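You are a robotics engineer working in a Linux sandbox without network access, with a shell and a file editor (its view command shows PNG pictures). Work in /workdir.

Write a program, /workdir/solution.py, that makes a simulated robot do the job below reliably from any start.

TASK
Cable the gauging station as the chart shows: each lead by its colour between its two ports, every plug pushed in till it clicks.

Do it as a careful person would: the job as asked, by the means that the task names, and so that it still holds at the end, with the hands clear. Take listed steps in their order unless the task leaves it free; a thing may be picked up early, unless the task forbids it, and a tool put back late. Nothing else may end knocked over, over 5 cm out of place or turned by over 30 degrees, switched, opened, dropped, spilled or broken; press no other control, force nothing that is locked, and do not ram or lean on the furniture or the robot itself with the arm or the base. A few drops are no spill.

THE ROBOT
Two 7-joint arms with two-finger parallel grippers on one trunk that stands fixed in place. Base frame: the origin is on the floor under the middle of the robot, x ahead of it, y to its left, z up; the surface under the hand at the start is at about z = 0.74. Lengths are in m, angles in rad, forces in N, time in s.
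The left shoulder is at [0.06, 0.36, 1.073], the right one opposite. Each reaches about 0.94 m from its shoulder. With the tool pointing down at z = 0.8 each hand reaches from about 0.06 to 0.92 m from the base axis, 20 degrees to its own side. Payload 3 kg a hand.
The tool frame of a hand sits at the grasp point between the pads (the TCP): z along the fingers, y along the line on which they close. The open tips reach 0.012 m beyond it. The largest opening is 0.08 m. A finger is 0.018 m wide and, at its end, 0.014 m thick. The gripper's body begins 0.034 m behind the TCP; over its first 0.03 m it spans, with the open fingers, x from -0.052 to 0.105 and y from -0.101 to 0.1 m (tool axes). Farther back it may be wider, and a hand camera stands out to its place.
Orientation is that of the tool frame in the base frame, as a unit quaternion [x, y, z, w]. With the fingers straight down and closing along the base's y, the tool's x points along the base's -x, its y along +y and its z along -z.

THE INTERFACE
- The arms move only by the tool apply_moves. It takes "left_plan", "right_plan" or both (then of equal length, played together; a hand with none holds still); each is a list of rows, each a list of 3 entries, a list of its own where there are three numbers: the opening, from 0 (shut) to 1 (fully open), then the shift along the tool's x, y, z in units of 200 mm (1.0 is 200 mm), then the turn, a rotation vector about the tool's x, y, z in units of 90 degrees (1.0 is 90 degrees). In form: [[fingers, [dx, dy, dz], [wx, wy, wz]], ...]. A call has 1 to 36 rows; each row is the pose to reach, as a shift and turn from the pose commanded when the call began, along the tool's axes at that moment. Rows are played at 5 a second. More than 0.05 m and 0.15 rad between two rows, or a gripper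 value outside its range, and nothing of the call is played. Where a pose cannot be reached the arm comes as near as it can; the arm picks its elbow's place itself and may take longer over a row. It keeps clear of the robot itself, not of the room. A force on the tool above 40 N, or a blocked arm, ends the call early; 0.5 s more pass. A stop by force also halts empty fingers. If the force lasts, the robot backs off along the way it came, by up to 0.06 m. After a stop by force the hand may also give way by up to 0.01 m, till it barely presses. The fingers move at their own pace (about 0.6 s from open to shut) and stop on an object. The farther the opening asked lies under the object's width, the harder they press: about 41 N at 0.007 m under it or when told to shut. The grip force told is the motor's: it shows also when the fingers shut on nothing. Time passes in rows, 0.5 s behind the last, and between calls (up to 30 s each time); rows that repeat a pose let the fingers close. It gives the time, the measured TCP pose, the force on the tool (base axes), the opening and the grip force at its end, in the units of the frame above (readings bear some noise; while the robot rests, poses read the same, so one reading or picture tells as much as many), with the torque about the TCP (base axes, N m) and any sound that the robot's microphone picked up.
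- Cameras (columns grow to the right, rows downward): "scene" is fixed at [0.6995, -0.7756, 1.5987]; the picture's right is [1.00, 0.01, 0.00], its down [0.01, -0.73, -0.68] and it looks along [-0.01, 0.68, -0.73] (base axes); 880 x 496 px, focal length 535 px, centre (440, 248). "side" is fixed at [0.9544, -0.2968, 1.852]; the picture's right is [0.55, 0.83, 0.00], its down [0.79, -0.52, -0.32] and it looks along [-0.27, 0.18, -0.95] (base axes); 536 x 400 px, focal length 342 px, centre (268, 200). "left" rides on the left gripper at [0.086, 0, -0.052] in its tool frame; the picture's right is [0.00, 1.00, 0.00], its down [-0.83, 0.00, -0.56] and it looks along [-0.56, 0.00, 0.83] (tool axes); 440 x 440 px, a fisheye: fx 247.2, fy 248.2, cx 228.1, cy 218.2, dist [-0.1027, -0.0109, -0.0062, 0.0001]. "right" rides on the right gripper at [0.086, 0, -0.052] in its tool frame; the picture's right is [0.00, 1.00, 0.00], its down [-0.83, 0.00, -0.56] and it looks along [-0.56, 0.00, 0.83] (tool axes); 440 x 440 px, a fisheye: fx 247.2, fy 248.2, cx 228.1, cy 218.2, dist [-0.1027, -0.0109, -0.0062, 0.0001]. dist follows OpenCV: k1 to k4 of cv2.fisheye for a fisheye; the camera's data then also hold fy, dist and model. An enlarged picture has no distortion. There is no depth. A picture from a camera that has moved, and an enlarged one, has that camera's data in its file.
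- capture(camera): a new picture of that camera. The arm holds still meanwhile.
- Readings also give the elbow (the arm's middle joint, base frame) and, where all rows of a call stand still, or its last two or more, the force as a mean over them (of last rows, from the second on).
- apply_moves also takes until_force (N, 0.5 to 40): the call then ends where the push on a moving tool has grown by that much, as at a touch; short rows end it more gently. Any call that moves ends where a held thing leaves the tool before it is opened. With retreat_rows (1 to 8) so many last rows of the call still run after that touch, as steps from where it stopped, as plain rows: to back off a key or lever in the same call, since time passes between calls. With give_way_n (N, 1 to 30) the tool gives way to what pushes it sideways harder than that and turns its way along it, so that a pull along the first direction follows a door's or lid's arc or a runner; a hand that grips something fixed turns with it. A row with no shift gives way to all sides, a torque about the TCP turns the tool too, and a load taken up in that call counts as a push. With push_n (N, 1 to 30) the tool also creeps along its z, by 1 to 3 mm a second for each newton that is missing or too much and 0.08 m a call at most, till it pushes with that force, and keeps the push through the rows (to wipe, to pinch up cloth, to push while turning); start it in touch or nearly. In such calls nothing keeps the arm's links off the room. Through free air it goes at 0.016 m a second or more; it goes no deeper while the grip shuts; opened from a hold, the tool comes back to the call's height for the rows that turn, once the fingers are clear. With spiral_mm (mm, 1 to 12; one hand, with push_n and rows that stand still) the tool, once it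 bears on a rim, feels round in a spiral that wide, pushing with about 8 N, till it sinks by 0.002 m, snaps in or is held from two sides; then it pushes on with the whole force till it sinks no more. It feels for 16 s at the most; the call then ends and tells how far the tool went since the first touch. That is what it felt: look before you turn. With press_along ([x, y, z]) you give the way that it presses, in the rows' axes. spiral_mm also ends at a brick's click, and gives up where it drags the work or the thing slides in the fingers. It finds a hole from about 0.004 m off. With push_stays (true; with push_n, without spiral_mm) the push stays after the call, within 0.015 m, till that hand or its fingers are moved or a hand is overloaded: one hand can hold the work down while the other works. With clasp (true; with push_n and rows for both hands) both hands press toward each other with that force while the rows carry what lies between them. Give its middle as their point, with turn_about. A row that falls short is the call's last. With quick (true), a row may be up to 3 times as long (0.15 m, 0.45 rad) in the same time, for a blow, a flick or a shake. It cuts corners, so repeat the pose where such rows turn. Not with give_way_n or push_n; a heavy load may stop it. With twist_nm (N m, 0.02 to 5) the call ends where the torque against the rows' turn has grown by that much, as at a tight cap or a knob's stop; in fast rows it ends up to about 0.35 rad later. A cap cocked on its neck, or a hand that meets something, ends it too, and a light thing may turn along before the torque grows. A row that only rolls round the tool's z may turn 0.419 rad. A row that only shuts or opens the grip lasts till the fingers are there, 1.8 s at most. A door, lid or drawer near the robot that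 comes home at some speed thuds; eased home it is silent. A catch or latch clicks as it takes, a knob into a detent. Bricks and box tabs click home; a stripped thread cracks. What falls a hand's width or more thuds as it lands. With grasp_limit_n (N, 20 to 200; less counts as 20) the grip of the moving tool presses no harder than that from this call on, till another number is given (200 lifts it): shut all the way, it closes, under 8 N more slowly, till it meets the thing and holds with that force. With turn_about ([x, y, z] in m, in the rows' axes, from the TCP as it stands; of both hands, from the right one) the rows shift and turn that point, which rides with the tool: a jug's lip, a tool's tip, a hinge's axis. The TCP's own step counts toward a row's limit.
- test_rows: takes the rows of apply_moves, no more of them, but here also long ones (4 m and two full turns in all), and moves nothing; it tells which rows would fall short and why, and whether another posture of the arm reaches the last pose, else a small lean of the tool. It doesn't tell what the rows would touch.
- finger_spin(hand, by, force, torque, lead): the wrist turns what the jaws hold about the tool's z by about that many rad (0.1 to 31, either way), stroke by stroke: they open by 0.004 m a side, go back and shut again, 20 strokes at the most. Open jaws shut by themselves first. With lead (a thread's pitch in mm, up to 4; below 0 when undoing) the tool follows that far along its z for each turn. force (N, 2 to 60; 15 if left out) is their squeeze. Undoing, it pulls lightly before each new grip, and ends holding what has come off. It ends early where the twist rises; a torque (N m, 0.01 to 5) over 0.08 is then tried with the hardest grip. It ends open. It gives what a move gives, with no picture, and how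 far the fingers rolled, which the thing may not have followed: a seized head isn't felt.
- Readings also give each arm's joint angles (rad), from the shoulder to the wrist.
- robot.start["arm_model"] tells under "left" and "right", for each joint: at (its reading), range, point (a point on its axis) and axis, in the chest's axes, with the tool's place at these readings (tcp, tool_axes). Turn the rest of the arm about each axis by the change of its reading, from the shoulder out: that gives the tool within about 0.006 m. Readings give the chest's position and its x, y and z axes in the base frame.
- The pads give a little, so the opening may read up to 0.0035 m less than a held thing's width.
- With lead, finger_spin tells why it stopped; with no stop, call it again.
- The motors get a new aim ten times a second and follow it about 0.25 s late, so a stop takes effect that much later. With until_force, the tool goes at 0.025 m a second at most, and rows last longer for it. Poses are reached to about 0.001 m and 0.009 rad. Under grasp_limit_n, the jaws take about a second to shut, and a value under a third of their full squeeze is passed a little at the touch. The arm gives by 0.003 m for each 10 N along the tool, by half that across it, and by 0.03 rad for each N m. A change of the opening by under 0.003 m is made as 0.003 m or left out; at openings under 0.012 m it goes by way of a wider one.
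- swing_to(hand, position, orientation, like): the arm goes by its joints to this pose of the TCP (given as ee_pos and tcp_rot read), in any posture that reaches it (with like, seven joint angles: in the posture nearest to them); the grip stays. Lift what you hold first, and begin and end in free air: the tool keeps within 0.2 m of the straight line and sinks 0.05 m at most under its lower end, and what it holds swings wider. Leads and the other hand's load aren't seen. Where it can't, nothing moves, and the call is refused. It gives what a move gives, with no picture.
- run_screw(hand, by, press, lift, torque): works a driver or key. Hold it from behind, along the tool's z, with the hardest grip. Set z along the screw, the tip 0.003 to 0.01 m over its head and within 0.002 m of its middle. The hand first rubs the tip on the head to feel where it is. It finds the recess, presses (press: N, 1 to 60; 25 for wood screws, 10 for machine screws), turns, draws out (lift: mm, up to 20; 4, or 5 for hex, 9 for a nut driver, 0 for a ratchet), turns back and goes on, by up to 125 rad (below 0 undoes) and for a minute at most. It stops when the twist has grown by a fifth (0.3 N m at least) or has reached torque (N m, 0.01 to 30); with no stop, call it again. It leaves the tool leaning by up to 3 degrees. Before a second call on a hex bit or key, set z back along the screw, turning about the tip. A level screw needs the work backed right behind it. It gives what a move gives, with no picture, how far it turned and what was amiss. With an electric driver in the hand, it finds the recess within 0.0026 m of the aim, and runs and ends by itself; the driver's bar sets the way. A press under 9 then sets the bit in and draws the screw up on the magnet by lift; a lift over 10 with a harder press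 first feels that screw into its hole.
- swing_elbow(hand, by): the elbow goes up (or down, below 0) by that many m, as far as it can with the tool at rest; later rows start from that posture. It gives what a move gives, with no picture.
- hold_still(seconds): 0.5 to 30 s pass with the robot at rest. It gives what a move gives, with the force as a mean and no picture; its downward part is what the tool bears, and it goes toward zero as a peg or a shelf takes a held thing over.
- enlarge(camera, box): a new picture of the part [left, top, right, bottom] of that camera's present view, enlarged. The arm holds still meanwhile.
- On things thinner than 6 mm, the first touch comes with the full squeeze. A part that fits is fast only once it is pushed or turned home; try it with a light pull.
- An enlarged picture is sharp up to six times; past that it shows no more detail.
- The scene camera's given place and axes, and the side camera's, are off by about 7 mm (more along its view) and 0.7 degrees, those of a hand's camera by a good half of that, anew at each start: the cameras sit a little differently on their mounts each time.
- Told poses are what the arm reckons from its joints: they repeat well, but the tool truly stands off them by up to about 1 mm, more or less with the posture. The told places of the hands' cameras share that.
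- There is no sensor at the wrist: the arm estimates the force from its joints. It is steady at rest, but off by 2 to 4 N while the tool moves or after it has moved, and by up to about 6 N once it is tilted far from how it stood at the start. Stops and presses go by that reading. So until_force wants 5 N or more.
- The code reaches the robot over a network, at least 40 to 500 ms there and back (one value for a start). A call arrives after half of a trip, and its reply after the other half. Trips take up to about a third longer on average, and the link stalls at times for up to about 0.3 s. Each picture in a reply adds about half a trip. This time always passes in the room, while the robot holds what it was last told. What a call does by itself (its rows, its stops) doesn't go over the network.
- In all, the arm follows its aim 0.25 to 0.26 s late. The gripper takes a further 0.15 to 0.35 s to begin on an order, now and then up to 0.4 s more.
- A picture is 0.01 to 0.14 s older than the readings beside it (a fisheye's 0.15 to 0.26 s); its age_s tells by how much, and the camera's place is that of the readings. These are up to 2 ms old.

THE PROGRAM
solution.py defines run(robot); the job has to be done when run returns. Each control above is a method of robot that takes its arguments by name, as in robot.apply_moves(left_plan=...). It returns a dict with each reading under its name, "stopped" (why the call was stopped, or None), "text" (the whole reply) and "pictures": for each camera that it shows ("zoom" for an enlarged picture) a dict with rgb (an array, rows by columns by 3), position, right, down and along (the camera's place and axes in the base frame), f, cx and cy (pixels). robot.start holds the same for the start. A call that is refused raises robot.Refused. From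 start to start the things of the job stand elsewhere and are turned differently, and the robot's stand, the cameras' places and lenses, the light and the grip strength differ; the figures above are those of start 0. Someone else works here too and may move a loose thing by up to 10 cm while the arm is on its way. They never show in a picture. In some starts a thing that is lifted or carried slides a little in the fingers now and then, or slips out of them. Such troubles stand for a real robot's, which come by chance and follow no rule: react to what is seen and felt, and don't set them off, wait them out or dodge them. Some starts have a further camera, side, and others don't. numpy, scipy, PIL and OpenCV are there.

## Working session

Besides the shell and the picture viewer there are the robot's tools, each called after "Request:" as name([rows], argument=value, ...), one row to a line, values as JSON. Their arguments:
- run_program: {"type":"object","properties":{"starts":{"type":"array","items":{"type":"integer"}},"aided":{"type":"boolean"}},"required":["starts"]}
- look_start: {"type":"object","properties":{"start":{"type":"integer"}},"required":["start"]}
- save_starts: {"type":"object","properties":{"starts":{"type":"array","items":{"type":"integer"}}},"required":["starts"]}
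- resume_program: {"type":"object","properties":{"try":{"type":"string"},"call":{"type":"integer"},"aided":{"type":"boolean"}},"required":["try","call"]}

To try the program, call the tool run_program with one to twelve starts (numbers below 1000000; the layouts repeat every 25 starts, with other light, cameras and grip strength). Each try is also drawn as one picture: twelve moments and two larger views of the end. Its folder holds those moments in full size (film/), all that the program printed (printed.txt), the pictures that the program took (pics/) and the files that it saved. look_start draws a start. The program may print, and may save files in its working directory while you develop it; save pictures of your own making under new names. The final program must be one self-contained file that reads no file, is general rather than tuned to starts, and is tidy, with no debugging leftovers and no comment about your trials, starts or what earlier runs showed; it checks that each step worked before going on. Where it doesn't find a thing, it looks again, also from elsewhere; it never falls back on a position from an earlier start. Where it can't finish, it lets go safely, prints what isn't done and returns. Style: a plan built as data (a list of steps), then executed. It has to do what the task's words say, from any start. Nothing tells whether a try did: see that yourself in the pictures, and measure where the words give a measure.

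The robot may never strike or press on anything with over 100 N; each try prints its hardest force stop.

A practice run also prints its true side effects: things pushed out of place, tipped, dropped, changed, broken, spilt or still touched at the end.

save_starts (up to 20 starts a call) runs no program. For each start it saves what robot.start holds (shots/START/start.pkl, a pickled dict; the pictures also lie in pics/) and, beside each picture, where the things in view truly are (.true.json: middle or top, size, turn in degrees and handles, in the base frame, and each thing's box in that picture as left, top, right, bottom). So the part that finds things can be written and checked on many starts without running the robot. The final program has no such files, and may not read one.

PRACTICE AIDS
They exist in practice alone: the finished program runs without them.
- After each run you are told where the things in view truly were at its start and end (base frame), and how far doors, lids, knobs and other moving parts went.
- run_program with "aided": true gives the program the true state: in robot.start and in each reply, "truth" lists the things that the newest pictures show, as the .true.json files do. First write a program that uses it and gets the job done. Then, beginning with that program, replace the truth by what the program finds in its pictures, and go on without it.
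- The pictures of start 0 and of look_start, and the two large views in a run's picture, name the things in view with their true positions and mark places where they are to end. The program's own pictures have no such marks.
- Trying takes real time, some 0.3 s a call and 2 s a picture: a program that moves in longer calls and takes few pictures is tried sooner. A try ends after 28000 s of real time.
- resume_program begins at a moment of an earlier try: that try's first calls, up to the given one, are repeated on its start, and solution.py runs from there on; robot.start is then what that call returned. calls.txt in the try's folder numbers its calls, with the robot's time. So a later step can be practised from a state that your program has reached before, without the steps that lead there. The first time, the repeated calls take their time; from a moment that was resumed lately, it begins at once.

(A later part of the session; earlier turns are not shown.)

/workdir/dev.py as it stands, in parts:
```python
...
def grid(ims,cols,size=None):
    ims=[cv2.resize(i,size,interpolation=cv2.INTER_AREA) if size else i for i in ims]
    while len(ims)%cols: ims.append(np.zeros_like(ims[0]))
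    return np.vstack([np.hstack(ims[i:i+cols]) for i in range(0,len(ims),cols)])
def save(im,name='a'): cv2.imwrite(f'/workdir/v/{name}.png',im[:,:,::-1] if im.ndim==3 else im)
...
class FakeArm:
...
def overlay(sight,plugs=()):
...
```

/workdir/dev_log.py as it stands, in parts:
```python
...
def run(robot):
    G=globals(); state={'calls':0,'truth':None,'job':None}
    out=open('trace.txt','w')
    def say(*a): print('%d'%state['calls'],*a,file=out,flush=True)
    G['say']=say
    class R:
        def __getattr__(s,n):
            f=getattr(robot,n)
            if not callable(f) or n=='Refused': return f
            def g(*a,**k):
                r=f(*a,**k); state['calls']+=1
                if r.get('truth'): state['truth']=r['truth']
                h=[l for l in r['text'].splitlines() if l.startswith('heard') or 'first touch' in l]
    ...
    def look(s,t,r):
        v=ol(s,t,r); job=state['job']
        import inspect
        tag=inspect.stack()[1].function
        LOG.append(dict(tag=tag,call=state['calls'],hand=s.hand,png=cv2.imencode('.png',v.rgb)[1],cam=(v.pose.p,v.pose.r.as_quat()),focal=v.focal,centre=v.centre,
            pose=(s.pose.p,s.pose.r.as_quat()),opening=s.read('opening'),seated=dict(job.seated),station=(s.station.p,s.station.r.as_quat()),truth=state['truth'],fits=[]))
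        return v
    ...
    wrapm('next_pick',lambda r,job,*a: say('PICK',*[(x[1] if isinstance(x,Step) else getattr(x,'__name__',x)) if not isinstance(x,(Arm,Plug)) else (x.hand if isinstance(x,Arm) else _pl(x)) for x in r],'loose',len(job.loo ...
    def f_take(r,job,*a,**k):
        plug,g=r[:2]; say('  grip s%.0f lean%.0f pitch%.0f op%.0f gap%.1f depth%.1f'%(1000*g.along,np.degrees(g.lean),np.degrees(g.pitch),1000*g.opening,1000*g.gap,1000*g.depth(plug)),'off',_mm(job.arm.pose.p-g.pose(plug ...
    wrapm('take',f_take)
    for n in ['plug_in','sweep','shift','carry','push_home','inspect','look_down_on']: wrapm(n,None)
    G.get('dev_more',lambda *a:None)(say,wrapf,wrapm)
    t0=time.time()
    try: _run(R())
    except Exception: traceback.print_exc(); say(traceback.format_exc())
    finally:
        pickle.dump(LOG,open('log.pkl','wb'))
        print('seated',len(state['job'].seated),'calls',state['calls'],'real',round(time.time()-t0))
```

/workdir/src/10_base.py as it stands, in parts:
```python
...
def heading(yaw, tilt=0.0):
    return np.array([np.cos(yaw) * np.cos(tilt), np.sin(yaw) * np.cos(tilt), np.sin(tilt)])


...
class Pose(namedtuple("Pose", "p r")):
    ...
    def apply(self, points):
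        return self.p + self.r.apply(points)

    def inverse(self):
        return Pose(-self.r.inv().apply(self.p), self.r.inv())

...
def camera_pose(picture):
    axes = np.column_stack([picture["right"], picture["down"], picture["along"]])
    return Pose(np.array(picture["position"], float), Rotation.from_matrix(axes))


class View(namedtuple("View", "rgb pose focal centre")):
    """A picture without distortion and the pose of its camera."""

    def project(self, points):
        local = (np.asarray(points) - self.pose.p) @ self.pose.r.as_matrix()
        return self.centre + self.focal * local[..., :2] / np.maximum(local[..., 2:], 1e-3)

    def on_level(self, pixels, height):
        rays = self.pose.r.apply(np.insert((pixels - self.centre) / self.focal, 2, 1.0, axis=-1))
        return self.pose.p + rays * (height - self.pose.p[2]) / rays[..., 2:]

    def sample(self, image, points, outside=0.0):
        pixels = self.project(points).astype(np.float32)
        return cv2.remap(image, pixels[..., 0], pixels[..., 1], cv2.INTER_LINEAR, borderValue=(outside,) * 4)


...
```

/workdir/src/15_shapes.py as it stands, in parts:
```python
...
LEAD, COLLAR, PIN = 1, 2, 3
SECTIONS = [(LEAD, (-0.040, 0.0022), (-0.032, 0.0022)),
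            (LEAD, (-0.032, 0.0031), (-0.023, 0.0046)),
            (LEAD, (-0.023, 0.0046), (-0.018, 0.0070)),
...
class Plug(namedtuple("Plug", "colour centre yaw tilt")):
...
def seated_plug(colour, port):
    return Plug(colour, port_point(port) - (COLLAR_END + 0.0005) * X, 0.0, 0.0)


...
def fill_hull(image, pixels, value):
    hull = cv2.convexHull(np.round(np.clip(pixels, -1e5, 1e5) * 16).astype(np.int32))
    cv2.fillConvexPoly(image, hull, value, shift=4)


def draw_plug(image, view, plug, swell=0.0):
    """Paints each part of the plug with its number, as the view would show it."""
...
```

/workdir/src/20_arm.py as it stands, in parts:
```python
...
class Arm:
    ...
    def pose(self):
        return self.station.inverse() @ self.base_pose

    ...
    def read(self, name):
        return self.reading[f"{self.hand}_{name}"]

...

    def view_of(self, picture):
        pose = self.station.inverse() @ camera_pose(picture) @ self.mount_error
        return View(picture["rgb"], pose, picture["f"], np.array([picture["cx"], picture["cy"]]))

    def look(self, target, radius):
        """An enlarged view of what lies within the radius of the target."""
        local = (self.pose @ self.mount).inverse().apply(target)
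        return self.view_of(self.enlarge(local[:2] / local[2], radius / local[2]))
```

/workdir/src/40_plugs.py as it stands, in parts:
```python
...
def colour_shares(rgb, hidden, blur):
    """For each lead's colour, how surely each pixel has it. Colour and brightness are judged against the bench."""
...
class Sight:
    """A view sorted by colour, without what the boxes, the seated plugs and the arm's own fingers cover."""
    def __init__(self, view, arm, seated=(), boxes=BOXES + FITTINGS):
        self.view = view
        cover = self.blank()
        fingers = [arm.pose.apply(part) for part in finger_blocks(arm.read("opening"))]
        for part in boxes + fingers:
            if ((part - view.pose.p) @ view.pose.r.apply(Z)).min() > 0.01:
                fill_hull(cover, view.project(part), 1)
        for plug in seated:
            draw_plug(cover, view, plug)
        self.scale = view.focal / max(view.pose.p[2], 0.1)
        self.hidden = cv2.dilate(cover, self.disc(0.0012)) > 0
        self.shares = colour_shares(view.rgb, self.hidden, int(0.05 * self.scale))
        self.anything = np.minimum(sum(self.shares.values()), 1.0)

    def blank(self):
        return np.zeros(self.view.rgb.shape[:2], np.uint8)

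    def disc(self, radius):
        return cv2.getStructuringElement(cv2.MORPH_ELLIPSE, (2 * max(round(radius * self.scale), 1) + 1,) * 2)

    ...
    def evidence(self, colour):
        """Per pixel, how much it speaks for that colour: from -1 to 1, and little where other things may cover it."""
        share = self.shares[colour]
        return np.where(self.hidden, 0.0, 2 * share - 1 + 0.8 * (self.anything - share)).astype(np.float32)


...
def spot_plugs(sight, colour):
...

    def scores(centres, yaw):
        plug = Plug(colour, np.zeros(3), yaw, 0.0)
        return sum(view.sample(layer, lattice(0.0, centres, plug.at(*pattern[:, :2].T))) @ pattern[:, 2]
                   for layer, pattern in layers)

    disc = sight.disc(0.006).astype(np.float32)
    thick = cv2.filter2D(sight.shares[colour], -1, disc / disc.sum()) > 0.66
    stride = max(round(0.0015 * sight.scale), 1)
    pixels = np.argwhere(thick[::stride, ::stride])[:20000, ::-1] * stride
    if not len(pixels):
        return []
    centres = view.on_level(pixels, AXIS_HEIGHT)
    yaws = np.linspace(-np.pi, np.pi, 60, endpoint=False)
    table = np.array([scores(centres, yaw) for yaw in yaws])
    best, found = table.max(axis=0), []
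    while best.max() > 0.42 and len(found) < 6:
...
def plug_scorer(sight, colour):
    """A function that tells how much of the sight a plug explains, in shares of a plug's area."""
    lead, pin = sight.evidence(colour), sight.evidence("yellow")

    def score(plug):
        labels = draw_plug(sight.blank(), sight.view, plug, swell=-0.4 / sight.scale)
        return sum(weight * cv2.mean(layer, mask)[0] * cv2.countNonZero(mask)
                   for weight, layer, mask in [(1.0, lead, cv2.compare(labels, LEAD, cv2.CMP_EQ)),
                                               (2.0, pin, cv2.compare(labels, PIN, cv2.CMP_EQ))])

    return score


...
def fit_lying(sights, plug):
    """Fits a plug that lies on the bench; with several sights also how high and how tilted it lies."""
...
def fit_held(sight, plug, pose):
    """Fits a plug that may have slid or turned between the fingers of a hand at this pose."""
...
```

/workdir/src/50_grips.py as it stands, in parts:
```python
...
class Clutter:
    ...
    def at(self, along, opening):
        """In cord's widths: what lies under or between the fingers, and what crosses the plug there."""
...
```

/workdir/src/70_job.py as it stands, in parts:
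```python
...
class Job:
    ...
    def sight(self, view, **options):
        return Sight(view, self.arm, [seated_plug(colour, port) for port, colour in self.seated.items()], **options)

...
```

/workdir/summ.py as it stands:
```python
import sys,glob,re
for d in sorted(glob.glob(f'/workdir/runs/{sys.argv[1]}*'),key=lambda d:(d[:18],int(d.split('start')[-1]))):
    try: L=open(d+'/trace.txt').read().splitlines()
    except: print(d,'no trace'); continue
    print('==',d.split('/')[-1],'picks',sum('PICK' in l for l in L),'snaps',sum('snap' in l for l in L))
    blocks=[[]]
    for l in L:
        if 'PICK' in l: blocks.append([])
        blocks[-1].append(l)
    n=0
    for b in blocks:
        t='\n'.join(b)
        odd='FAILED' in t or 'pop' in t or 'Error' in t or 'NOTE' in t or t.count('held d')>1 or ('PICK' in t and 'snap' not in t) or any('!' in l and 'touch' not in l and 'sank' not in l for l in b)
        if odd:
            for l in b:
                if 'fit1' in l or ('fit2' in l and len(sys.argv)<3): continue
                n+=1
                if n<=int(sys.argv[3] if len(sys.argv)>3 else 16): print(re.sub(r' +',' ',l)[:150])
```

```bash
cd /workdir && python summ.py 010
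```

```text
== 010_start1 picks 15 snaps 10
99 PICK CH 4 right green[-172.3 -176.1 7.2] y64 t0.0 loose 8 t 197
108 ! row 1: the force on the tool passed its limit at 40 N (the readings are from after the stop) F [ 3. 1. -0.]
108 grip s-5 lean-0 pitch0 op26 gap1.5 depth7.0 off [0.1 0.5 0.3] op 13.9
112 held d [-0.3 0.0 -3.5] tip [-0.3 0.2 -3.6] t-0.3 agree [0.94 0.49] err[0.4 -0.0 -0.4] tilt 91
115 ! row 3: sank went: [0.0084, 0.0001, 0.0007] heard: snap F [-2. 1. -1.]
121 PICK LENGTH left yellow[-70.4 141.1 7.2] y-99 t0.0 loose 7 t 244
131 grip s-5 lean10 pitch0 op26 gap0.0 depth4.4 off [0.2 0.2 -0.0] op 13.9
132 ! row 7: the held thing left the tool F [-1. -0. -1.]
132 FAILED in carry the lead is caught or has slipped op 0.0 [-70.5 144.7 44.9]
138 PICK LENGTH left yellow[-64.5 134.2 7.2] y-92 t0.0 loose 7 t 283
147 grip s-5 lean0 pitch15 op26 gap1.5 depth6.1 off [-0.2 -0.1 -0.3] op 13.8
151 held d [-3.0 -0.4 0.3] tip [-3.1 -0.8 3.0] t5.0 agree [0.91 0. ] err[-1.9 -0.4 0.3] tilt 91
154 ! row 3: sank went: [0.0062, 0.0, 0.0037] F [-2. 1. -2.]
158 held d [-0.2 -0.2 -0.6] tip [-0.4 -0.7 2.1] t4.9 agree [0.88 0. ] err[-2.5 -0.1 0.0] tilt 86
161 ! went: [0.0044, -0.0005, 0.0055] F [-7. 2. -3.]
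165 held d [0.1 -0.0 -0.0] tip [0.1 -0.0 -0.7] t-1.0 agree [0.88 0. ] err[-2.2 -0.7 0.1] tilt 81
== 010_start2 picks 10 snaps 10
== 010_start3 picks 1 snaps 0
32 PICK DIAM left red[-104.0 41.3 7.2] y-65 t0.0 loose 10 t 46
39 Traceback (most recent call last):
 File "solution.py", line 978, in run
 try: _run(R())
 ~~~~^^^^^
 File "solution.py", line 894, in run
 job.connect(plan)
 ~~~~~~~~~~~^^^^^^
 File "solution.py", line 878, in connect
 self.plug_in(pick.plug, pick.step.port)
 ~~~~~~~~~~~~^^^^^^^^^^^^^^^^^^^^^^^^^^^
 File "solution.py", line 954, in g
 try: r=f(*a,**k)
 ~^^^^^^^^
 File "solution.py", line 837, in plug_in
 plug, grip = self.take(plug, port)
== 010_start4 picks 7 snaps 7
167 PICK PRINT right black[-62.1 -151.6 7.2] y91 t0.0 loose 4 t 385
176 grip s-5 lean-12 pitch0 op20 gap0.0 depth3.0 off [0.1 -0.3 0.6] op 14.3
180 held d [0.1 0.3 0.2] tip [0.1 0.6 0.6] t1.0 agree [0.84 0.5 ] err[1.3 0.1 0.6] tilt 91
183 ! row 3: sank went: [0.0088, -0.0001, 0.0] heard: snap F [-2. -1. 0.]
189 FAILED in next_pick no plug can be taken op 80.1 [-90.4 104.4 266.8]
193 FAILED in next_pick no plug can be taken op 80.1 [-89.8 104.0 267.5]
197 FAILED in next_pick no plug can be taken op 80.1 [-89.4 102.4 266.2]
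201 FAILED in next_pick no plug can be taken op 80.1 [-91.3 105.0 266.8]
205 FAILED in next_pick no plug can be taken op 80.1 [-90.9 104.9 267.7]
209 FAILED in next_pick no plug can be taken op 80.1 [-89.9 101.1 266.8]
213 FAILED in next_pick no plug can be taken op 80.1 [-90.6 101.4 267.0]
217 FAILED in next_pick no plug can be taken op 80.1 [-89.5 102.7 266.6]
221 FAILED in next_pick no plug can be taken op 80.1 [-89.3 103.5 266.6]
225 FAILED in next_pick no plug can be taken op 80.1 [-88.6 101.8 266.4]
229 FAILED in next_pick no plug can be taken op 80.1 [-90.7 104.0 267.6]
233 FAILED in next_pick no plug can be taken op 80.1 [-90.3 103.6 267.3]
== 010_start5 picks 11 snaps 10
124 PICK BORE right green[-88.7 -35.3 7.2] y100 t0.0 loose 6 t 280
133 grip s-5 lean-10 pitch0 op26 gap0.0 depth3.2 off [-0.5 0.1 0.7] op 14.1
134 ! row 5: the held thing left the tool F [-2. 1. -2.]
134 FAILED in carry the lead is caught or has slipped op 0.0 [-90.5 -41.6 36.6]
== 010_start7 picks 1 snaps 0
32 PICK DIAM left red[-102.5 40.8 7.2] y-55 t0.0 loose 10 t 52
39 Traceback (most recent call last):
 File "solution.py", line 978, in run
 try: _run(R())
 ~~~~^^^^^
 File "solution.py", line 894, in run
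 job.connect(plan)
 ~~~~~~~~~~~^^^^^^
 File "solution.py", line 878, in connect
 self.plug_in(pick.plug, pick.step.port)
 ~~~~~~~~~~~~^^^^^^^^^^^^^^^^^^^^^^^^^^^
 File "solution.py", line 954, in g
 try: r=f(*a,**k)
 ~^^^^^^^^
 File "solution.py", line 837, in plug_in
 plug, grip = self.take(plug, port)
```

```bash
cd /workdir && sed -i 's/except Exception: traceback.print_exc(); say/except Exception: print("CRASH"); say/' dev_log.py && sed -i "s/    G\['say'\]=say/    G['say']=say; import builtins; G['print']=lambda *a: (say('NOTE',*a) if str(a[0]).startswith('Trying') else builtins.print(*a))/" dev_log.py && head -4 runs/010_start3/trace.txt; head -4 runs/010_start7/trace.txt; tail -5 runs/010_start3/calls.txt | cut -c1-250; sed -n '/^138/,/^2[6-9][0-9] PICK/p' runs/010_start1/trace.txt | cut -c1-130 | tail -n +9
cat >> dev.py <<'EOF'

def load(run):
    L=pickle.load(open(glob.glob(f'/workdir/runs/{run}')[0]+'/log.pkl','rb'))
    for e in L:
        e['view']=View(cv2.imdecode(e['png'],1),Pose(e['cam'][0],Rotation.from_quat(e['cam'][1])),e['focal'],e['centre'])
        e['arm']=FakeArm(Pose(e['pose'][0],Rotation.from_quat(e['pose'][1])),e['opening'])
        e['plugs']=[Plug(*f) for f in e['fits']]
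    return L
def sight_of(e,**k):
    if e['opening']<0.017 and 'boxes' not in k: k['boxes']=[]
    return Sight(e['view'],e['arm'],[seated_plug(c,p) for p,c in e['seated'].items()] if e['opening']>=0.017 else (),**k)
def show(items,cols=4,size=330,seg=False,name='a'):
    ims=[]
    for e in items:
        raw,im=overlay(sight_of(e),e['plugs'])
        raw=cv2.resize(raw,(size,size),interpolation=cv2.INTER_AREA); cv2.putText(raw,f"{e['call']} {e['tag'][:9]}",(3,14),0,0.45,(255,0,0),1)
        ims.append(raw)
        if seg: ims.append(cv2.resize(im,(size,size),interpolation=cv2.INTER_AREA))
    save(grid(ims,min(cols,len(ims))),name)
def between(L,a,b,tag=''): return [e for e in L if a<=e['call']<=b and e['tag'].startswith(tag)]
EOF
python - <<'EOF'
import sys; sys.path.insert(0,'/workdir')
from dev import *
L=load('010_start1')
show(between(L,100,104)+between(L,122,127)+between(L,139,170),4,320)
EOF
```

```text
32 PICK DIAM left red[-104.0 41.3 7.2] y-65 t0.0 loose 10 t 46
34   fit1 red[-104.9 42.5 7.2] y-65 t0.0 agree [0.96 0.86] err[-0.3 1.8 -1.0] tilt 90
37   fit2 red[-104.9 42.5 7.8] y-66 t-0.5 agree [0.97 0.9 ] err[-0.3 1.8 -0.4] tilt 90
39 Traceback (most recent call last):
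32 PICK DIAM left red[-102.5 40.8 7.2] y-55 t0.0 loose 10 t 52
34   fit1 red[-103.6 43.4 7.2] y-55 t0.0 agree [0.96 0.81] err[1.3 1.2 -0.8] tilt 90
37   fit2 red[-103.7 43.1 7.6] y-55 t0.0 agree [0.97 0.87] err[1.2 0.8 -0.5] tilt 90
39 Traceback (most recent call last):
35 51.9 s apply_moves
36 52.6 s apply_moves
37 52.7 s enlarge
38 55.0 s apply_moves
39 56.0 s apply_moves
165   held d [0.1 -0.0 -0.0] tip [0.1 -0.0 -0.7] t-1.0 agree [0.88 0.  ] err[-2.2 -0.7 0.1] tilt 81
168    ! row 3: sank went: [0.0043, -0.0014, 0.0043] F [-2.  1.  0.]
172   held d [-0.0 -0.0 0.2] tip [-0.0 -0.0 -0.5] t-1.2 agree [0.89 0.  ] err[-2.1 0.2 0.2] tilt 82
175    ! row 3: sank went: [0.0051, -0.0005, 0.0041] F [-2.  1. -1.]
176   FAILED in plug_in the plug did not click op 13.8 [-52.0 254.6 45.4]
178    ! row 14: touch  F [-1.  0.  2.]
184 PICK LENGTH left yellow[-141.1 255.7 7.2] y-12 t0.0 loose 7 t 420
186   fit1 yellow[-140.2 252.8 7.2] y-17 t0.0 agree [0.94 0.73] err[1.1 -0.2 -7.6] tilt 102
189   fit2 yellow[-140.6 252.8 15.8] y-17 t7.0 agree [0.99 0.91] err[0.7 -0.2 1.0] tilt 102
193   grip s-5 lean0 pitch0 op26 gap1.5 depth7.0 off [-0.6 0.1 0.4] op 14.3
197   held d [-3.2 -0.5 1.4] tip [-3.3 -0.6 3.0] t3.3 agree [0.98 0.63] err[-2.2 -0.5 2.0] tilt 95
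200    ! row 3: sank went: [0.0076, 0.0, 0.0012] heard: snap F [-3. -0.  0.]
206 PICK CH 1 left yellow[-121.7 179.4 7.2] y-92 t0.0 loose 6 t 464
208   fit1 yellow[-121.7 179.0 7.2] y-92 t0.0 agree [0.98 0.79] err[-0.4 -1.0 -1.6] tilt 87
211   fit2 yellow[-121.7 178.9 9.3] y-92 t-1.6 agree [0.97 0.73] err[-0.5 -1.0 0.5] tilt 87
215   grip s-5 lean0 pitch0 op26 gap4.8 depth4.4 off [0.6 0.1 -0.0] op 13.9
219   held d [-1.3 0.4 0.2] tip [-1.3 0.2 0.9] t1.6 agree [0.98 0.53] err[0.1 -0.2 1.2] tilt 92
222    ! row 3: sank went: [0.0094, 0.0002, 0.0008] heard: snap F [-2.  0. -1.]
228 PICK RUN-OUT left blue[-215.7 181.8 7.2] y-124 t0.0 loose 5 t 511
230   fit1 blue[-215.5 182.0 7.2] y-124 t0.0 agree [0.95 0.78] err[-1.2 -1.0 -0.6] tilt 90
233   fit2 blue[-215.4 181.8 9.0] y-125 t0.5 agree [0.95 0.64] err[-1.1 -1.2 1.1] tilt 90
237   grip s-5 lean0 pitch0 op26 gap1.5 depth7.0 off [0.1 0.1 0.4] op 13.9
241   held d [-0.4 -0.1 0.0] tip [-0.4 -0.3 -0.1] t-0.5 agree [0.97 0.25] err[0.4 0.1 1.0] tilt 89
244    ! row 3: sank went: [0.0078, -0.0001, 0.0003] heard: snap F [-3.  0. -0.]
250 PICK CH 2 left blue[-165.2 140.3 7.2] y-111 t0.0 loose 4 t 560
252   fit1 blue[-164.8 140.7 7.2] y-111 t0.0 agree [0.9  0.86] err[-0.6 -1.3 -0.6] tilt 90
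255   fit2 blue[-164.6 140.6 9.5] y-111 t-0.8 agree [0.86 0.8 ] err[-0.3 -1.4 1.7] tilt 90
259   grip s-5 lean0 pitch0 op26 gap1.5 depth7.0 off [-0.5 -0.5 0.3] op 13.9
263   held d [-0.9 -0.6 0.1] tip [-0.9 -0.7 0.3] t0.5 agree [0.97 0.43] err[0.3 0.1 1.5] tilt 91
266    ! row 3: sank went: [0.0086, 0.0001, 0.0005] heard: snap F [-2.  0.  1.]
272 PICK CH 3 left red[-146.1 20.9 7.2] y-95 t0.0 loose 3 t 608
```

View /workdir/v/a.png

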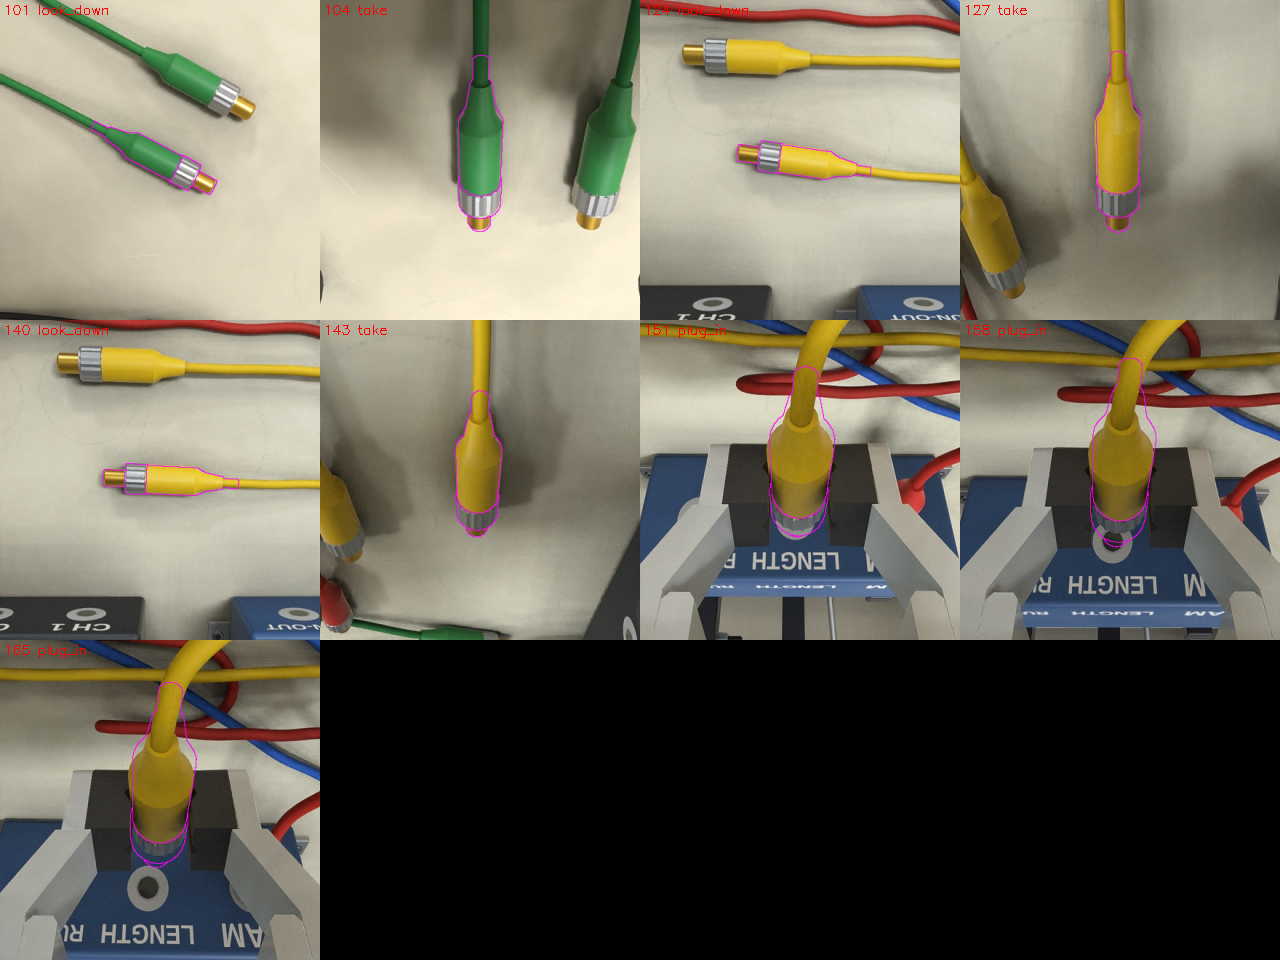

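```bash
cd /workdir && python - <<'EOF'
import sys; sys.path.insert(0,'/workdir')
from dev import *
for r in ['010_start3','010_start7']:
    L=load(r); e=L[-1]; print(e['tag'],e['arm'].pose.p,np.degrees(e['arm'].pose.r.as_euler('ZXY')),e['plugs'])
L=load('010_start1')
for e in between(L,100,113): print(e['call'],e['plugs'],e['arm'].pose.p)
a=between(L,112,112)[0]; b=between(L,197,197)[0]; c=between(L,151,151)[0]
save(grid([x['view'].rgb for x in (a,b,c)],3))
EOF
grep -n "^10[0-9]" runs/010_start1/trace.txt | cut -c1-150; sed -n '30,42p' runs/010_start3/calls.txt
```

```text
take [-0.0441  0.0438  0.1819] [  -1.9781   -0.014  -162.7517] [Plug(colour='red', centre=array([-0.1049,  0.0425,  0.0078]), yaw=np.float64(-1.1432854498291507), tilt=np.float64(-0.008465159479125605))]
take [-0.0436  0.0417  0.1708] [  -4.2027   -0.5821 -163.793 ] [Plug(colour='red', centre=array([-0.1037,  0.0431,  0.0076]), yaw=np.float64(-0.9544349675864868), tilt=np.float64(0.0005942118849988143))]
101 [Plug(colour='green', centre=array([-0.1721, -0.1755,  0.0072]), yaw=np.float64(1.1007669728850886), tilt=np.float64(0.0))] [-0.1135 -0.1741  0.1868]
104 [Plug(colour='green', centre=array([-0.172 , -0.1753,  0.0088]), yaw=np.float64(1.100533314267871), tilt=np.float64(-0.015177523949659672))] [-0.1741 -0.1797  0.0638]
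112 [Plug(colour='green', centre=array([-0.1247, -0.0474,  0.0573]), yaw=np.float64(0.006812352536174683), tilt=np.float64(-0.005267914274185297))] [-0.1288 -0.0473  0.0662]
15:101   fit1 green[-172.1 -175.5 7.2] y63 t0.0 agree [0.93 0.67] err[0.3 -0.2 -1.5] tilt 90
16:104   fit2 green[-172.0 -175.3 8.8] y63 t-0.9 agree [0.93 0.76] err[0.4 0.1 0.1] tilt 90
17:108    ! row 1: the force on the tool passed its limit at 40 N (the readings are from after the stop)  F [ 3.  1. -0.]
18:108   grip s-5 lean-0 pitch0 op26 gap1.5 depth7.0 off [0.1 0.5 0.3] op 13.9
30 43.9 s enlarge
31 46.5 s apply_moves
32 46.6 s enlarge
33 50.6 s apply_moves
34 50.7 s enlarge
35 51.9 s apply_moves
36 52.6 s apply_moves
37 52.7 s enlarge
38 55.0 s apply_moves
39 56.0 s apply_moves
```

View /workdir/v/a.png

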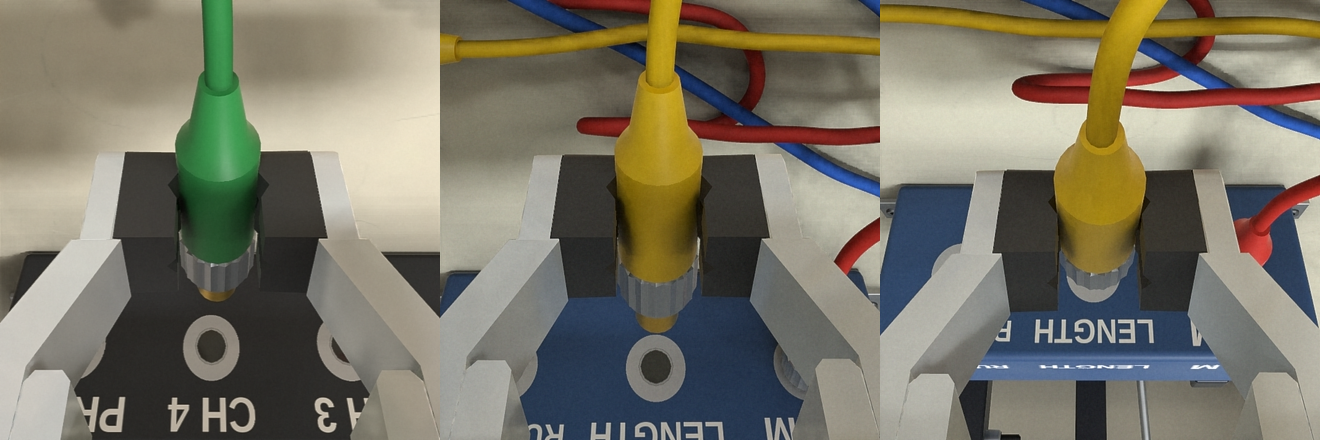

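```bash
cd /workdir && cat > solution.py <<'EOF'
import numpy as np
def run(robot):
    s=robot.start
    print(s['text'][:900])
    for k in ['left_joint angles','left_ee_pos']: print(k,s[k])
EOF
```

```text
(no output)
```

Request:
resume_program(try="runs/010_start3", call=35)

```text
start 3: the program ran to its end; ended at 52 s after 0 calls; force stops 0; side effects: none; picture: runs/011_start3/film.png
truly, at the start (base frame, m): red lead middle [0.632, 0.209, 0.747]; red plug middle [0.637, 0.056, 0.747], turned 22.0 degrees; red plug middle [0.675, 0.074, 0.747], turned 21.0 degrees; yellow lead middle [0.746, 0.361, 0.744]; yellow plug middle [0.704, 0.222, 0.747], turned -21.0 degrees; yellow plug middle [0.744, 0.209, 0.747], turned -23.0 degrees; blue lead middle [0.664, 0.278, 0.743]; blue plug middle [0.573, 0.158, 0.747], turned -33.0 degrees; blue plug middle [0.609, 0.138, 0.747], turned -37.0 degrees; green lead middle [0.585, -0.231, 0.743]; green plug middle [0.584, -0.08, 0.747], turned -10.0 degrees; green plug middle [0.626, -0.085, 0.747], turned -10.0 degrees; black lead middle [0.75, -0.164, 0.743]; black plug middle [0.698, -0.034, 0.747], turned 29.0 degrees; black plug middle [0.734, -0.012, 0.747], turned 29.0 degrees
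truly, at the end (base frame, m): red lead middle [0.632, 0.209, 0.747]; red plug middle [0.637, 0.056, 0.747], turned 22.0 degrees; red plug middle [0.675, 0.074, 0.747], turned 21.0 degrees; yellow lead middle [0.746, 0.361, 0.744]; yellow plug middle [0.704, 0.222, 0.747], turned -21.0 degrees; yellow plug middle [0.744, 0.209, 0.747], turned -23.0 degrees; blue lead middle [0.664, 0.278, 0.743]; blue plug middle [0.573, 0.158, 0.747], turned -33.0 degrees; blue plug middle [0.609, 0.138, 0.747], turned -37.0 degrees; green lead middle [0.585, -0.231, 0.743]; green plug middle [0.584, -0.08, 0.747], turned -10.0 degrees; green plug middle [0.626, -0.085, 0.747], turned -10.0 degrees; black lead middle [0.75, -0.164, 0.743]; black plug middle [0.698, -0.034, 0.747], turned 29.0 degrees; black plug middle [0.734, -0.012, 0.747], turned 29.0 degrees
clock: 51.9
left_ee_pos: [0.7354, 0.078, 0.9234]
left_tcp_rot: [0.002, 0.989, 0.0, -0.15]
left_contact_force: [0.4, -0.5, -2.3]
left_torque: [0.07, -0.08, -0.02]
left_opening: 0.0799
left_grip_force: 0.1
left_joint angles: [0.34, 1.41, 0.319, 0.112, -0.202, 1.904, 0.394]
left_elbow: [0.3569, 0.2269, 1.0462]
left hand out of reach, approached as far as the arm can: row 1 (row 1: joint 4 at its end (1 is at the shoulder); short by 0.008 m and 0.105 rad)
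right_ee_pos: [0.4226, -0.5003, 1.0827]
right_tcp_rot: [-0.003, 1.0, -0.002, 0.0]
right_contact_force: [-1.2, -0.3, -1.6]
right_torque: [0.07, -0.1, -0.02]
right_opening: 0.0799
right_grip_force: 0.0
right_joint angles: [-0.009, -0.529, -0.328, 2.538, -0.185, 1.115, -0.218]
right_elbow: [-0.0321, -0.3859, 1.3851]
left joints allow a turn about the tool's z of: [4.014, -1.571]
chest position: [-0.0, -0.0001, 1.073]
chest axes: [[1.0, 0.0, 0.
left_joint angles [0.34, 1.41, 0.319, 0.112, -0.202, 1.904, 0.394]
left_ee_pos [0.7354, 0.078, 0.9234]
```

```bash
cd /workdir && grep PICK runs/010_start4/trace.txt | cut -c1-90; python - <<'EOF'
import sys; sys.path.insert(0,'/workdir')
from dev import *
L=load('010_start4')
S=between(L,0,190,'survey'); print([e['call'] for e in S])
ims=[e['view'].rgb for e in (S[0],S[2],S[-2] if S[-2]['view'].pose.p[1]>0 else S[-1])]
save(grid(ims,3))
EOF
```

```text
32 PICK DIAM left red[-122.8 3.6 7.2] y-115 t0.0 loose 10 t 52
55 PICK LENGTH left yellow[-101.2 102.7 7.2] y-74 t0.0 loose 9 t 112
77 PICK DATA right black[-92.4 -75.5 7.2] y77 t0.0 loose 8 t 165
101 PICK CH 4 right green[-193.0 -94.3 7.2] y83 t0.0 loose 7 t 232
123 PICK CH 1 right yellow[-62.0 115.9 7.2] y-74 t0.0 loose 6 t 284
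145 PICK BORE right green[-147.9 -96.3 7.2] y42 t0.0 loose 5 t 334
167 PICK PRINT right black[-62.1 -151.6 7.2] y91 t0.0 loose 4 t 385
[30, 32, 53, 55, 75, 77, 99, 101, 121, 123, 143, 145, 165, 167, 187, 189]
```

View /workdir/v/a.png

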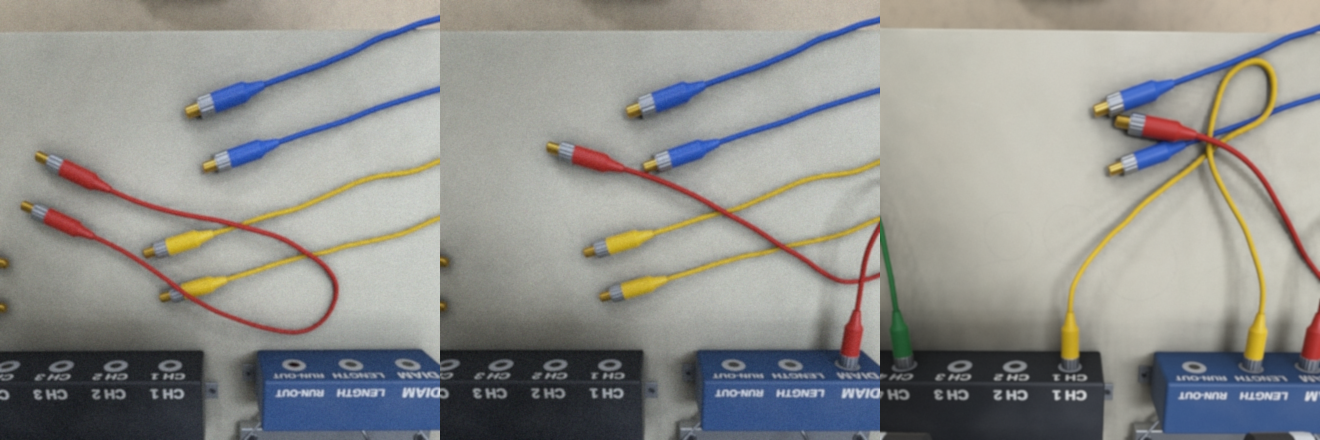

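```bash
cd /workdir && cat >> dev.py <<'EOF'
def true_plug(e,p):
    st=Pose(e['station'][0],Rotation.from_quat(e['station'][1])).inverse(); tr=e['truth']; tr=tr['things'] if isinstance(tr,dict) else tr
    t=min([t for t in tr if t['name']==p.colour+' plug'],key=lambda t:np.linalg.norm(st.apply(t['centre'])-p.centre))
    return st.apply(t['centre']),np.radians(t['tilt']-90)
EOF
cat > t1.py <<'EOF'
from dev import *
res={}
for r in ['009_start0','010_start1','010_start2','010_start4','010_start5']:
    for e in load(r):
        if e['tag'] not in('look_down_on','take','plug_in') or not e['plugs']: continue
        p=e['plugs'][0]; s=sight_of(e); c,t=true_plug(e,p)
        # apparent width of the body at true distance
        p=p._replace(centre=p.centre+(e['view'].pose.p-p.centre)*((c[2]+0.0002-p.centre[2])/(e['view'].pose.p[2]-p.centre[2])))
        al=np.linspace(-0.016,-0.012 if e['tag']=='plug_in' else 0.004,8); ac=np.arange(-120,121)*1e-4
        pts=p.at(*np.meshgrid(al,ac,indexing='ij'))
        w=(s.view.sample(s.shares[p.colour],pts)>0.5).sum(1).mean()*0.1
        px=np.linalg.norm(p.centre-s.view.pose.p)/s.view.focal*1000
        res.setdefault((e['tag'],p.colour),[]).append((w-14,px))
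for k in sorted(res): a=np.array(res[k]); print(k,len(a),'width err mm',np.round(np.median(a[:,0]),2),'sd',np.round(a[:,0].std(),2),'mm/px',np.round(a[:,1].mean(),2))
EOF
python t1.py
```

```text
('look_down_on', 'black') 10 width err mm -0.11 sd 0.93 mm/px 0.4
('look_down_on', 'blue') 8 width err mm 0.19 sd 0.08 mm/px 0.4
('look_down_on', 'green') 14 width err mm 0.17 sd 0.75 mm/px 0.4
('look_down_on', 'red') 9 width err mm 0.41 sd 0.05 mm/px 0.4
('look_down_on', 'yellow') 12 width err mm 0.6 sd 0.28 mm/px 0.4
('plug_in', 'black') 10 width err mm -3.16 sd 1.39 mm/px 0.2
('plug_in', 'blue') 8 width err mm -3.64 sd 0.87 mm/px 0.2
('plug_in', 'green') 14 width err mm -3.42 sd 2.02 mm/px 0.19
('plug_in', 'red') 9 width err mm -3.66 sd 0.13 mm/px 0.2
('plug_in', 'yellow') 14 width err mm -3.23 sd 0.93 mm/px 0.2
('take', 'black') 10 width err mm 0.56 sd 1.29 mm/px 0.25
('take', 'blue') 8 width err mm 0.36 sd 0.13 mm/px 0.25
('take', 'green') 14 width err mm -0.08 sd 0.19 mm/px 0.25
('take', 'red') 9 width err mm 0.45 sd 0.08 mm/px 0.25
('take', 'yellow') 12 width err mm 0.71 sd 0.25 mm/px 0.25
```

```bash
cd /workdir && python - <<'EOF'
def sub(p,a,b,n=1):
    s=open(p).read(); assert s.count(a)>=1,(p,a); open(p,'w').write(s.replace(a,b))
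sub('src/10_base.py','''"rgb pose focal centre")):
    """A picture without distortion and the pose of its camera."""''','''"rgb pose focal centre scale")):
    """A picture without distortion, the pose of its camera, and its pixels per metre where it is aimed."""''')
sub('src/20_arm.py','''    def view_of(self, picture):
        pose = self.station.inverse() @ camera_pose(picture) @ self.mount_error
        return View(picture["rgb"], pose, picture["f"], np.array([picture["cx"], picture["cy"]]))''','''    def view_of(self, picture, distance=0.3):
        pose = self.station.inverse() @ camera_pose(picture) @ self.mount_error
        return View(picture["rgb"], pose, picture["f"], np.array([picture["cx"], picture["cy"]]), picture["f"] / distance)''')
sub('src/20_arm.py','radius / local[2]))','radius / local[2]), local[2])')
sub('src/15_shapes.py','''[(LEAD, (-0.040, 0.0022), (-0.032, 0.0022)),
            (LEAD, (-0.032''','''[(LEAD, (-0.032''')
sub('src/40_plugs.py','''        for part in boxes + fingers:
            if ((part - view.pose.p) @ view.pose.r.apply(Z)).min() > 0.01:
                fill_hull(cover, view.project(part), 1)
        for plug in seated:
            draw_plug(cover, view, plug)
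        self.scale = view.focal / max(view.pose.p[2], 0.1)
        self.hidden = cv2.dilate(cover, self.disc(0.0012)) > 0
        self.shares = colour_shares(view.rgb, self.hidden, int(0.05 * self.scale))''','''        for part in boxes + fingers:
            if ((part - view.pose.p) @ view.pose.r.apply(Z)).min() > 0.01:
                fill_hull(cover, view.project(part), 1)
        for plug in seated:
            draw_plug(cover, view, plug)
        self.hidden = cv2.dilate(cover, np.ones((3, 3), np.uint8), iterations=2) > 0
        self.shares = colour_shares(view.rgb, self.hidden, int(0.05 * view.scale))''')
sub('src/40_plugs.py','round(radius * self.scale)','round(radius * self.view.scale)')
sub('src/40_plugs.py','0.0015 * sight.scale','0.0015 * view.scale')
sub('src/40_plugs.py','''    lead, pin = sight.evidence(colour), sight.evidence("yellow")

    def score(plug):
        labels = draw_plug(sight.blank(), sight.view, plug, swell=-0.4 / sight.scale)''','''    lead, pin = sight.evidence(colour), sight.evidence("yellow")
    thick = cv2.morphologyEx(((lead > 0) | sight.hidden).astype(np.uint8), cv2.MORPH_OPEN, sight.disc(0.0031))
    lead[(lead > 0) & (cv2.dilate(thick, sight.disc(0.001)) == 0)] = 0.0

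    def score(plug):
        labels = draw_plug(sight.blank(), sight.view, plug)''')
sub('dev.py',"e['focal'],e['centre'])\n        e['arm']","e['focal'],e['centre'],e.get('scale') or e['focal']/{'survey':0.33,'look_down_on':0.24,'take':0.13,'plug_in':0.1}[e['tag']])\n        e['arm']")
sub('dev_log.py',"focal=v.focal,","focal=v.focal,scale=v.scale,")
EOF
cat > t2.py <<'EOF'
from dev import *
res={}; ims=[]
for r in ['009_start0','010_start1','010_start2','010_start4','010_start5']:
    for e in load(r):
        if e['tag'] not in('look_down_on','take','plug_in') or not e['plugs']: continue
        s=sight_of(e)
        if e['tag']=='look_down_on': top=s; p=fit_lying([s],e['plugs'][0])
        elif e['tag']=='take': p=fit_lying([top,s],p)
        else: p=fit_held(s,Plug(*e['prior']),e['arm'].pose)
        c,t=true_plug(e,p); d=(p.centre-c)*1000
        def err(p): d=(p.centre-c)*1000; return [d@p.axis,d@heading(p.yaw+np.pi/2),d[2],np.degrees(p.tilt-t),d[2]+30*(p.tilt-t)]
        res.setdefault((e['tag'],p.colour),[]).append(err(p))
        if e['tag']=='plug_in':
            res.setdefault(('prior','all'),[]).append(err(Plug(*e['prior'])))
            if abs(err(p)[4])>2.5: print(r,e['call'],np.round(err(p),1),np.round(err(Plug(*e['prior'])),1)); e['plugs']=[p]; ims.append(e)
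for k in sorted(res):
    if k[0]!='look_down_on': a=np.array(res[k]); print(k,len(a),'mean',np.round(a.mean(0),1),'sd',np.round(a.std(0),1))
if ims: show(ims[:4],4,320,seg=True)
EOF
time python t2.py
```

```text
010_start1 308 [-0.2 -0.6  1.2 -8.6 -3.3] [ 0.2 -1.   0.6 -1.8 -0.3]
010_start1 350 [ 4.1 -0.5 -5.1 -3.4 -6.9] [ 0.4 -0.6 -0.4  4.1  1.7]
010_start1 357 [ 9.9  0.5 -8.2 -2.8 -9.7] [ 3.3  1.1 -6.2  2.1 -5.1]
010_start1 364 [ 15.5   0.4 -11.2  -1.7 -12.1] [ 7.   1.  -9.4  1.  -8.9]
010_start1 371 [ 16.1   0.6 -10.8   0.2 -10.7] [ 10.    0.8 -10.7   1.8  -9.7]
('plug_in', 'black') 10 mean [ 0.9  0.1  0.3 -1.2 -0.3] sd [1.2 0.4 0.7 2.6 1.3]
('plug_in', 'blue') 8 mean [-0.2  0.1  0.6 -0.9  0.1] sd [1.5 0.8 1.2 1.5 0.5]
('plug_in', 'green') 14 mean [ 4.2  0.3 -2.3 -1.2 -2.9] sd [5.3 0.5 4.4 1.  4.5]
('plug_in', 'red') 9 mean [-0.4  0.2  0.9 -1.2  0.3] sd [1.1 0.9 0.9 1.1 0.7]
('plug_in', 'yellow') 14 mean [0.4 0.  0.2 0.1 0.3] sd [2.  0.7 1.2 2.5 0.7]
('prior', 'all') 55 mean [ 0.9 -0.1 -0.2 -0.4 -0.4] sd [1.9 0.6 2.3 2.4 2.3]
('take', 'black') 10 mean [ 0.6 -0.1  0.4 -0.   0.3] sd [1.  0.6 0.8 0.6 0.7]
('take', 'blue') 8 mean [ 1.  -0.3  0.5 -1.5 -0.3] sd [0.9 1.2 0.9 0.3 0.8]
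('take', 'green') 14 mean [ 1.4 -0.  -0.1 -0.5 -0.3] sd [0.7 0.5 1.  1.  0.7]
('take', 'red') 9 mean [ 0.7 -0.3  0.5 -1.2 -0.2] sd [0.7 0.9 1.  0.7 0.9]
('take', 'yellow') 12 mean [ 0.9 -0.2  0.2 -1.9 -0.8] sd [0.8 1.  1.3 3.  2.7]
real	0m36.449s
user	0m36.467s
sys	0m0.168s
```

View /workdir/v/a.png

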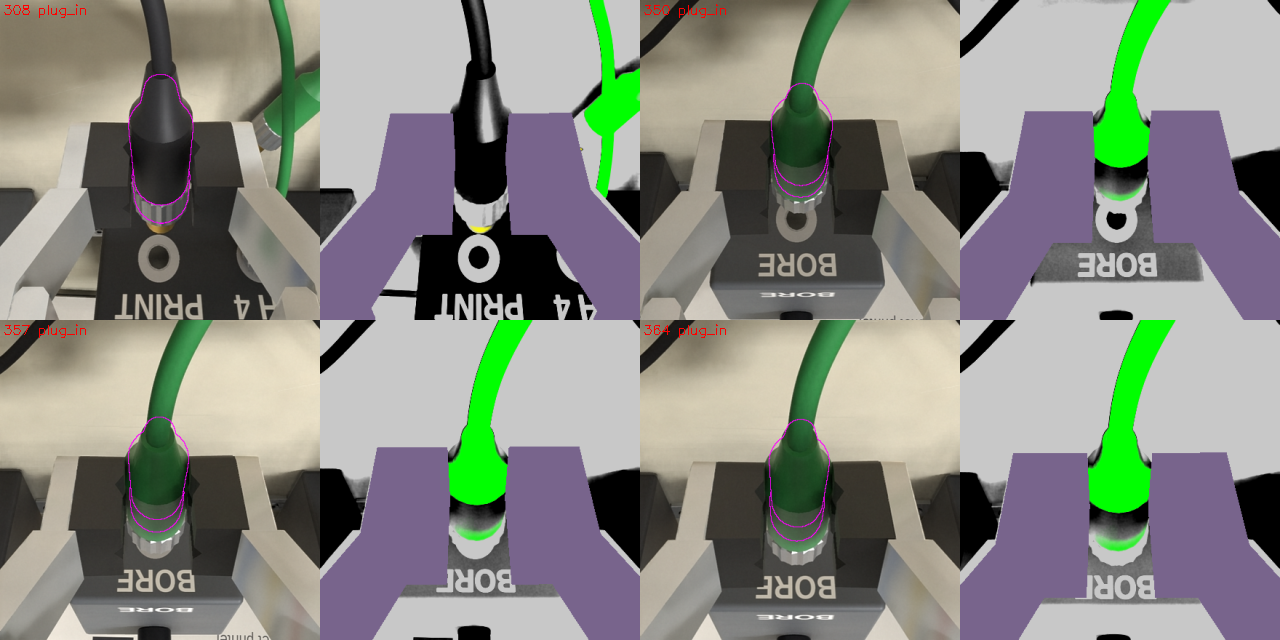

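```bash
cd /workdir && sed -n '/^29[0-9] PICK/,$p' runs/010_start1/trace.txt | cut -c1-120 | head -24
```

```text
294 PICK PRINT right black[-70.1 -167.5 7.2] y82 t0.0 loose 2 t 654
297   fit1 black[-71.0 -166.8 7.2] y82 t0.0 agree [0.91 0.71] err[0.3 -0.2 -1.5] tilt 90
300   fit2 black[-71.0 -167.0 9.5] y82 t-1.4 agree [0.98 0.78] err[0.3 -0.5 0.8] tilt 90
303    ! row 12: touch  F [-0.  4.  1.]
304   grip s-5 lean-10 pitch0 op26 gap0.0 depth4.7 off [-0.7 0.3 1.6] op 14.1
308   held d [0.4 0.5 -0.3] tip [0.4 0.6 -0.5] t-0.3 agree [0.82 0.61] err[0.6 -0.5 0.3] tilt 92
311    ! row 3: sank went: [0.0084, -0.0002, 0.001] heard: snap F [-1.  2.  0.]
315 PICK BORE right green[-76.2 -40.6 7.2] y-26 t0.0 loose 1 t 705
317   fit1 green[-76.8 -39.7 7.2] y-26 t0.0 agree [0.94 0.83] err[0.2 -1.1 -1.5] tilt 90
320   fit2 green[-76.6 -39.8 8.1] y-26 t-0.1 agree [0.94 0.79] err[0.5 -1.2 -0.6] tilt 90
323    ! row 8: touch  F [0. 4. 4.]
323   FAILED in take the fingers met something op 20.1 [-72.0 -41.3 22.5]
326 PICK BORE right green[-64.7 -34.5 7.2] y-21 t0.0 loose 1 t 722
328   fit1 green[-65.8 -35.2 7.2] y-21 t0.0 agree [0.93 0.1 ] err[0.2 -1.6 -1.5] tilt 90
331   fit2 green[-64.8 -34.4 6.5] y-21 t2.9 agree [0.9  0.55] err[1.2 -0.8 -2.2] tilt 90
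334   FAILED in take the fingers met something op 19.6 [-78.8 -28.7 19.9]
337 PICK BORE right green[-64.5 -35.1 7.2] y-22 t0.0 loose 1 t 741
339   fit1 green[-65.6 -33.9 7.2] y-21 t0.0 agree [0.94 0.67] err[-0.5 -0.3 -1.5] tilt 90
342   fit2 green[-65.2 -33.9 7.6] y-21 t1.3 agree [0.93 0.6 ] err[-0.1 -0.3 -1.0] tilt 90
346   grip s-14 lean0 pitch8 op20 gap4.8 depth1.3 off [0.2 -0.0 1.1] op 13.6
350   held d [1.9 0.8 -5.5] tip [1.9 0.7 -6.6] t-2.1 agree [0.73 0.  ] err[2.4 0.3 -5.9] tilt 86
353    ! row 3: sank went: [0.0078, 0.0008, -0.0022] F [-5.  2.  0.]
357   held d [3.9 -0.0 -3.1] tip [3.9 -0.2 -3.2] t-0.1 agree [0.77 0.  ] err[7.3 1.1 -9.3] tilt 88
360    !  went: [0.0001, -0.0002, 0.0014] F [-13.   4.   3.]
```

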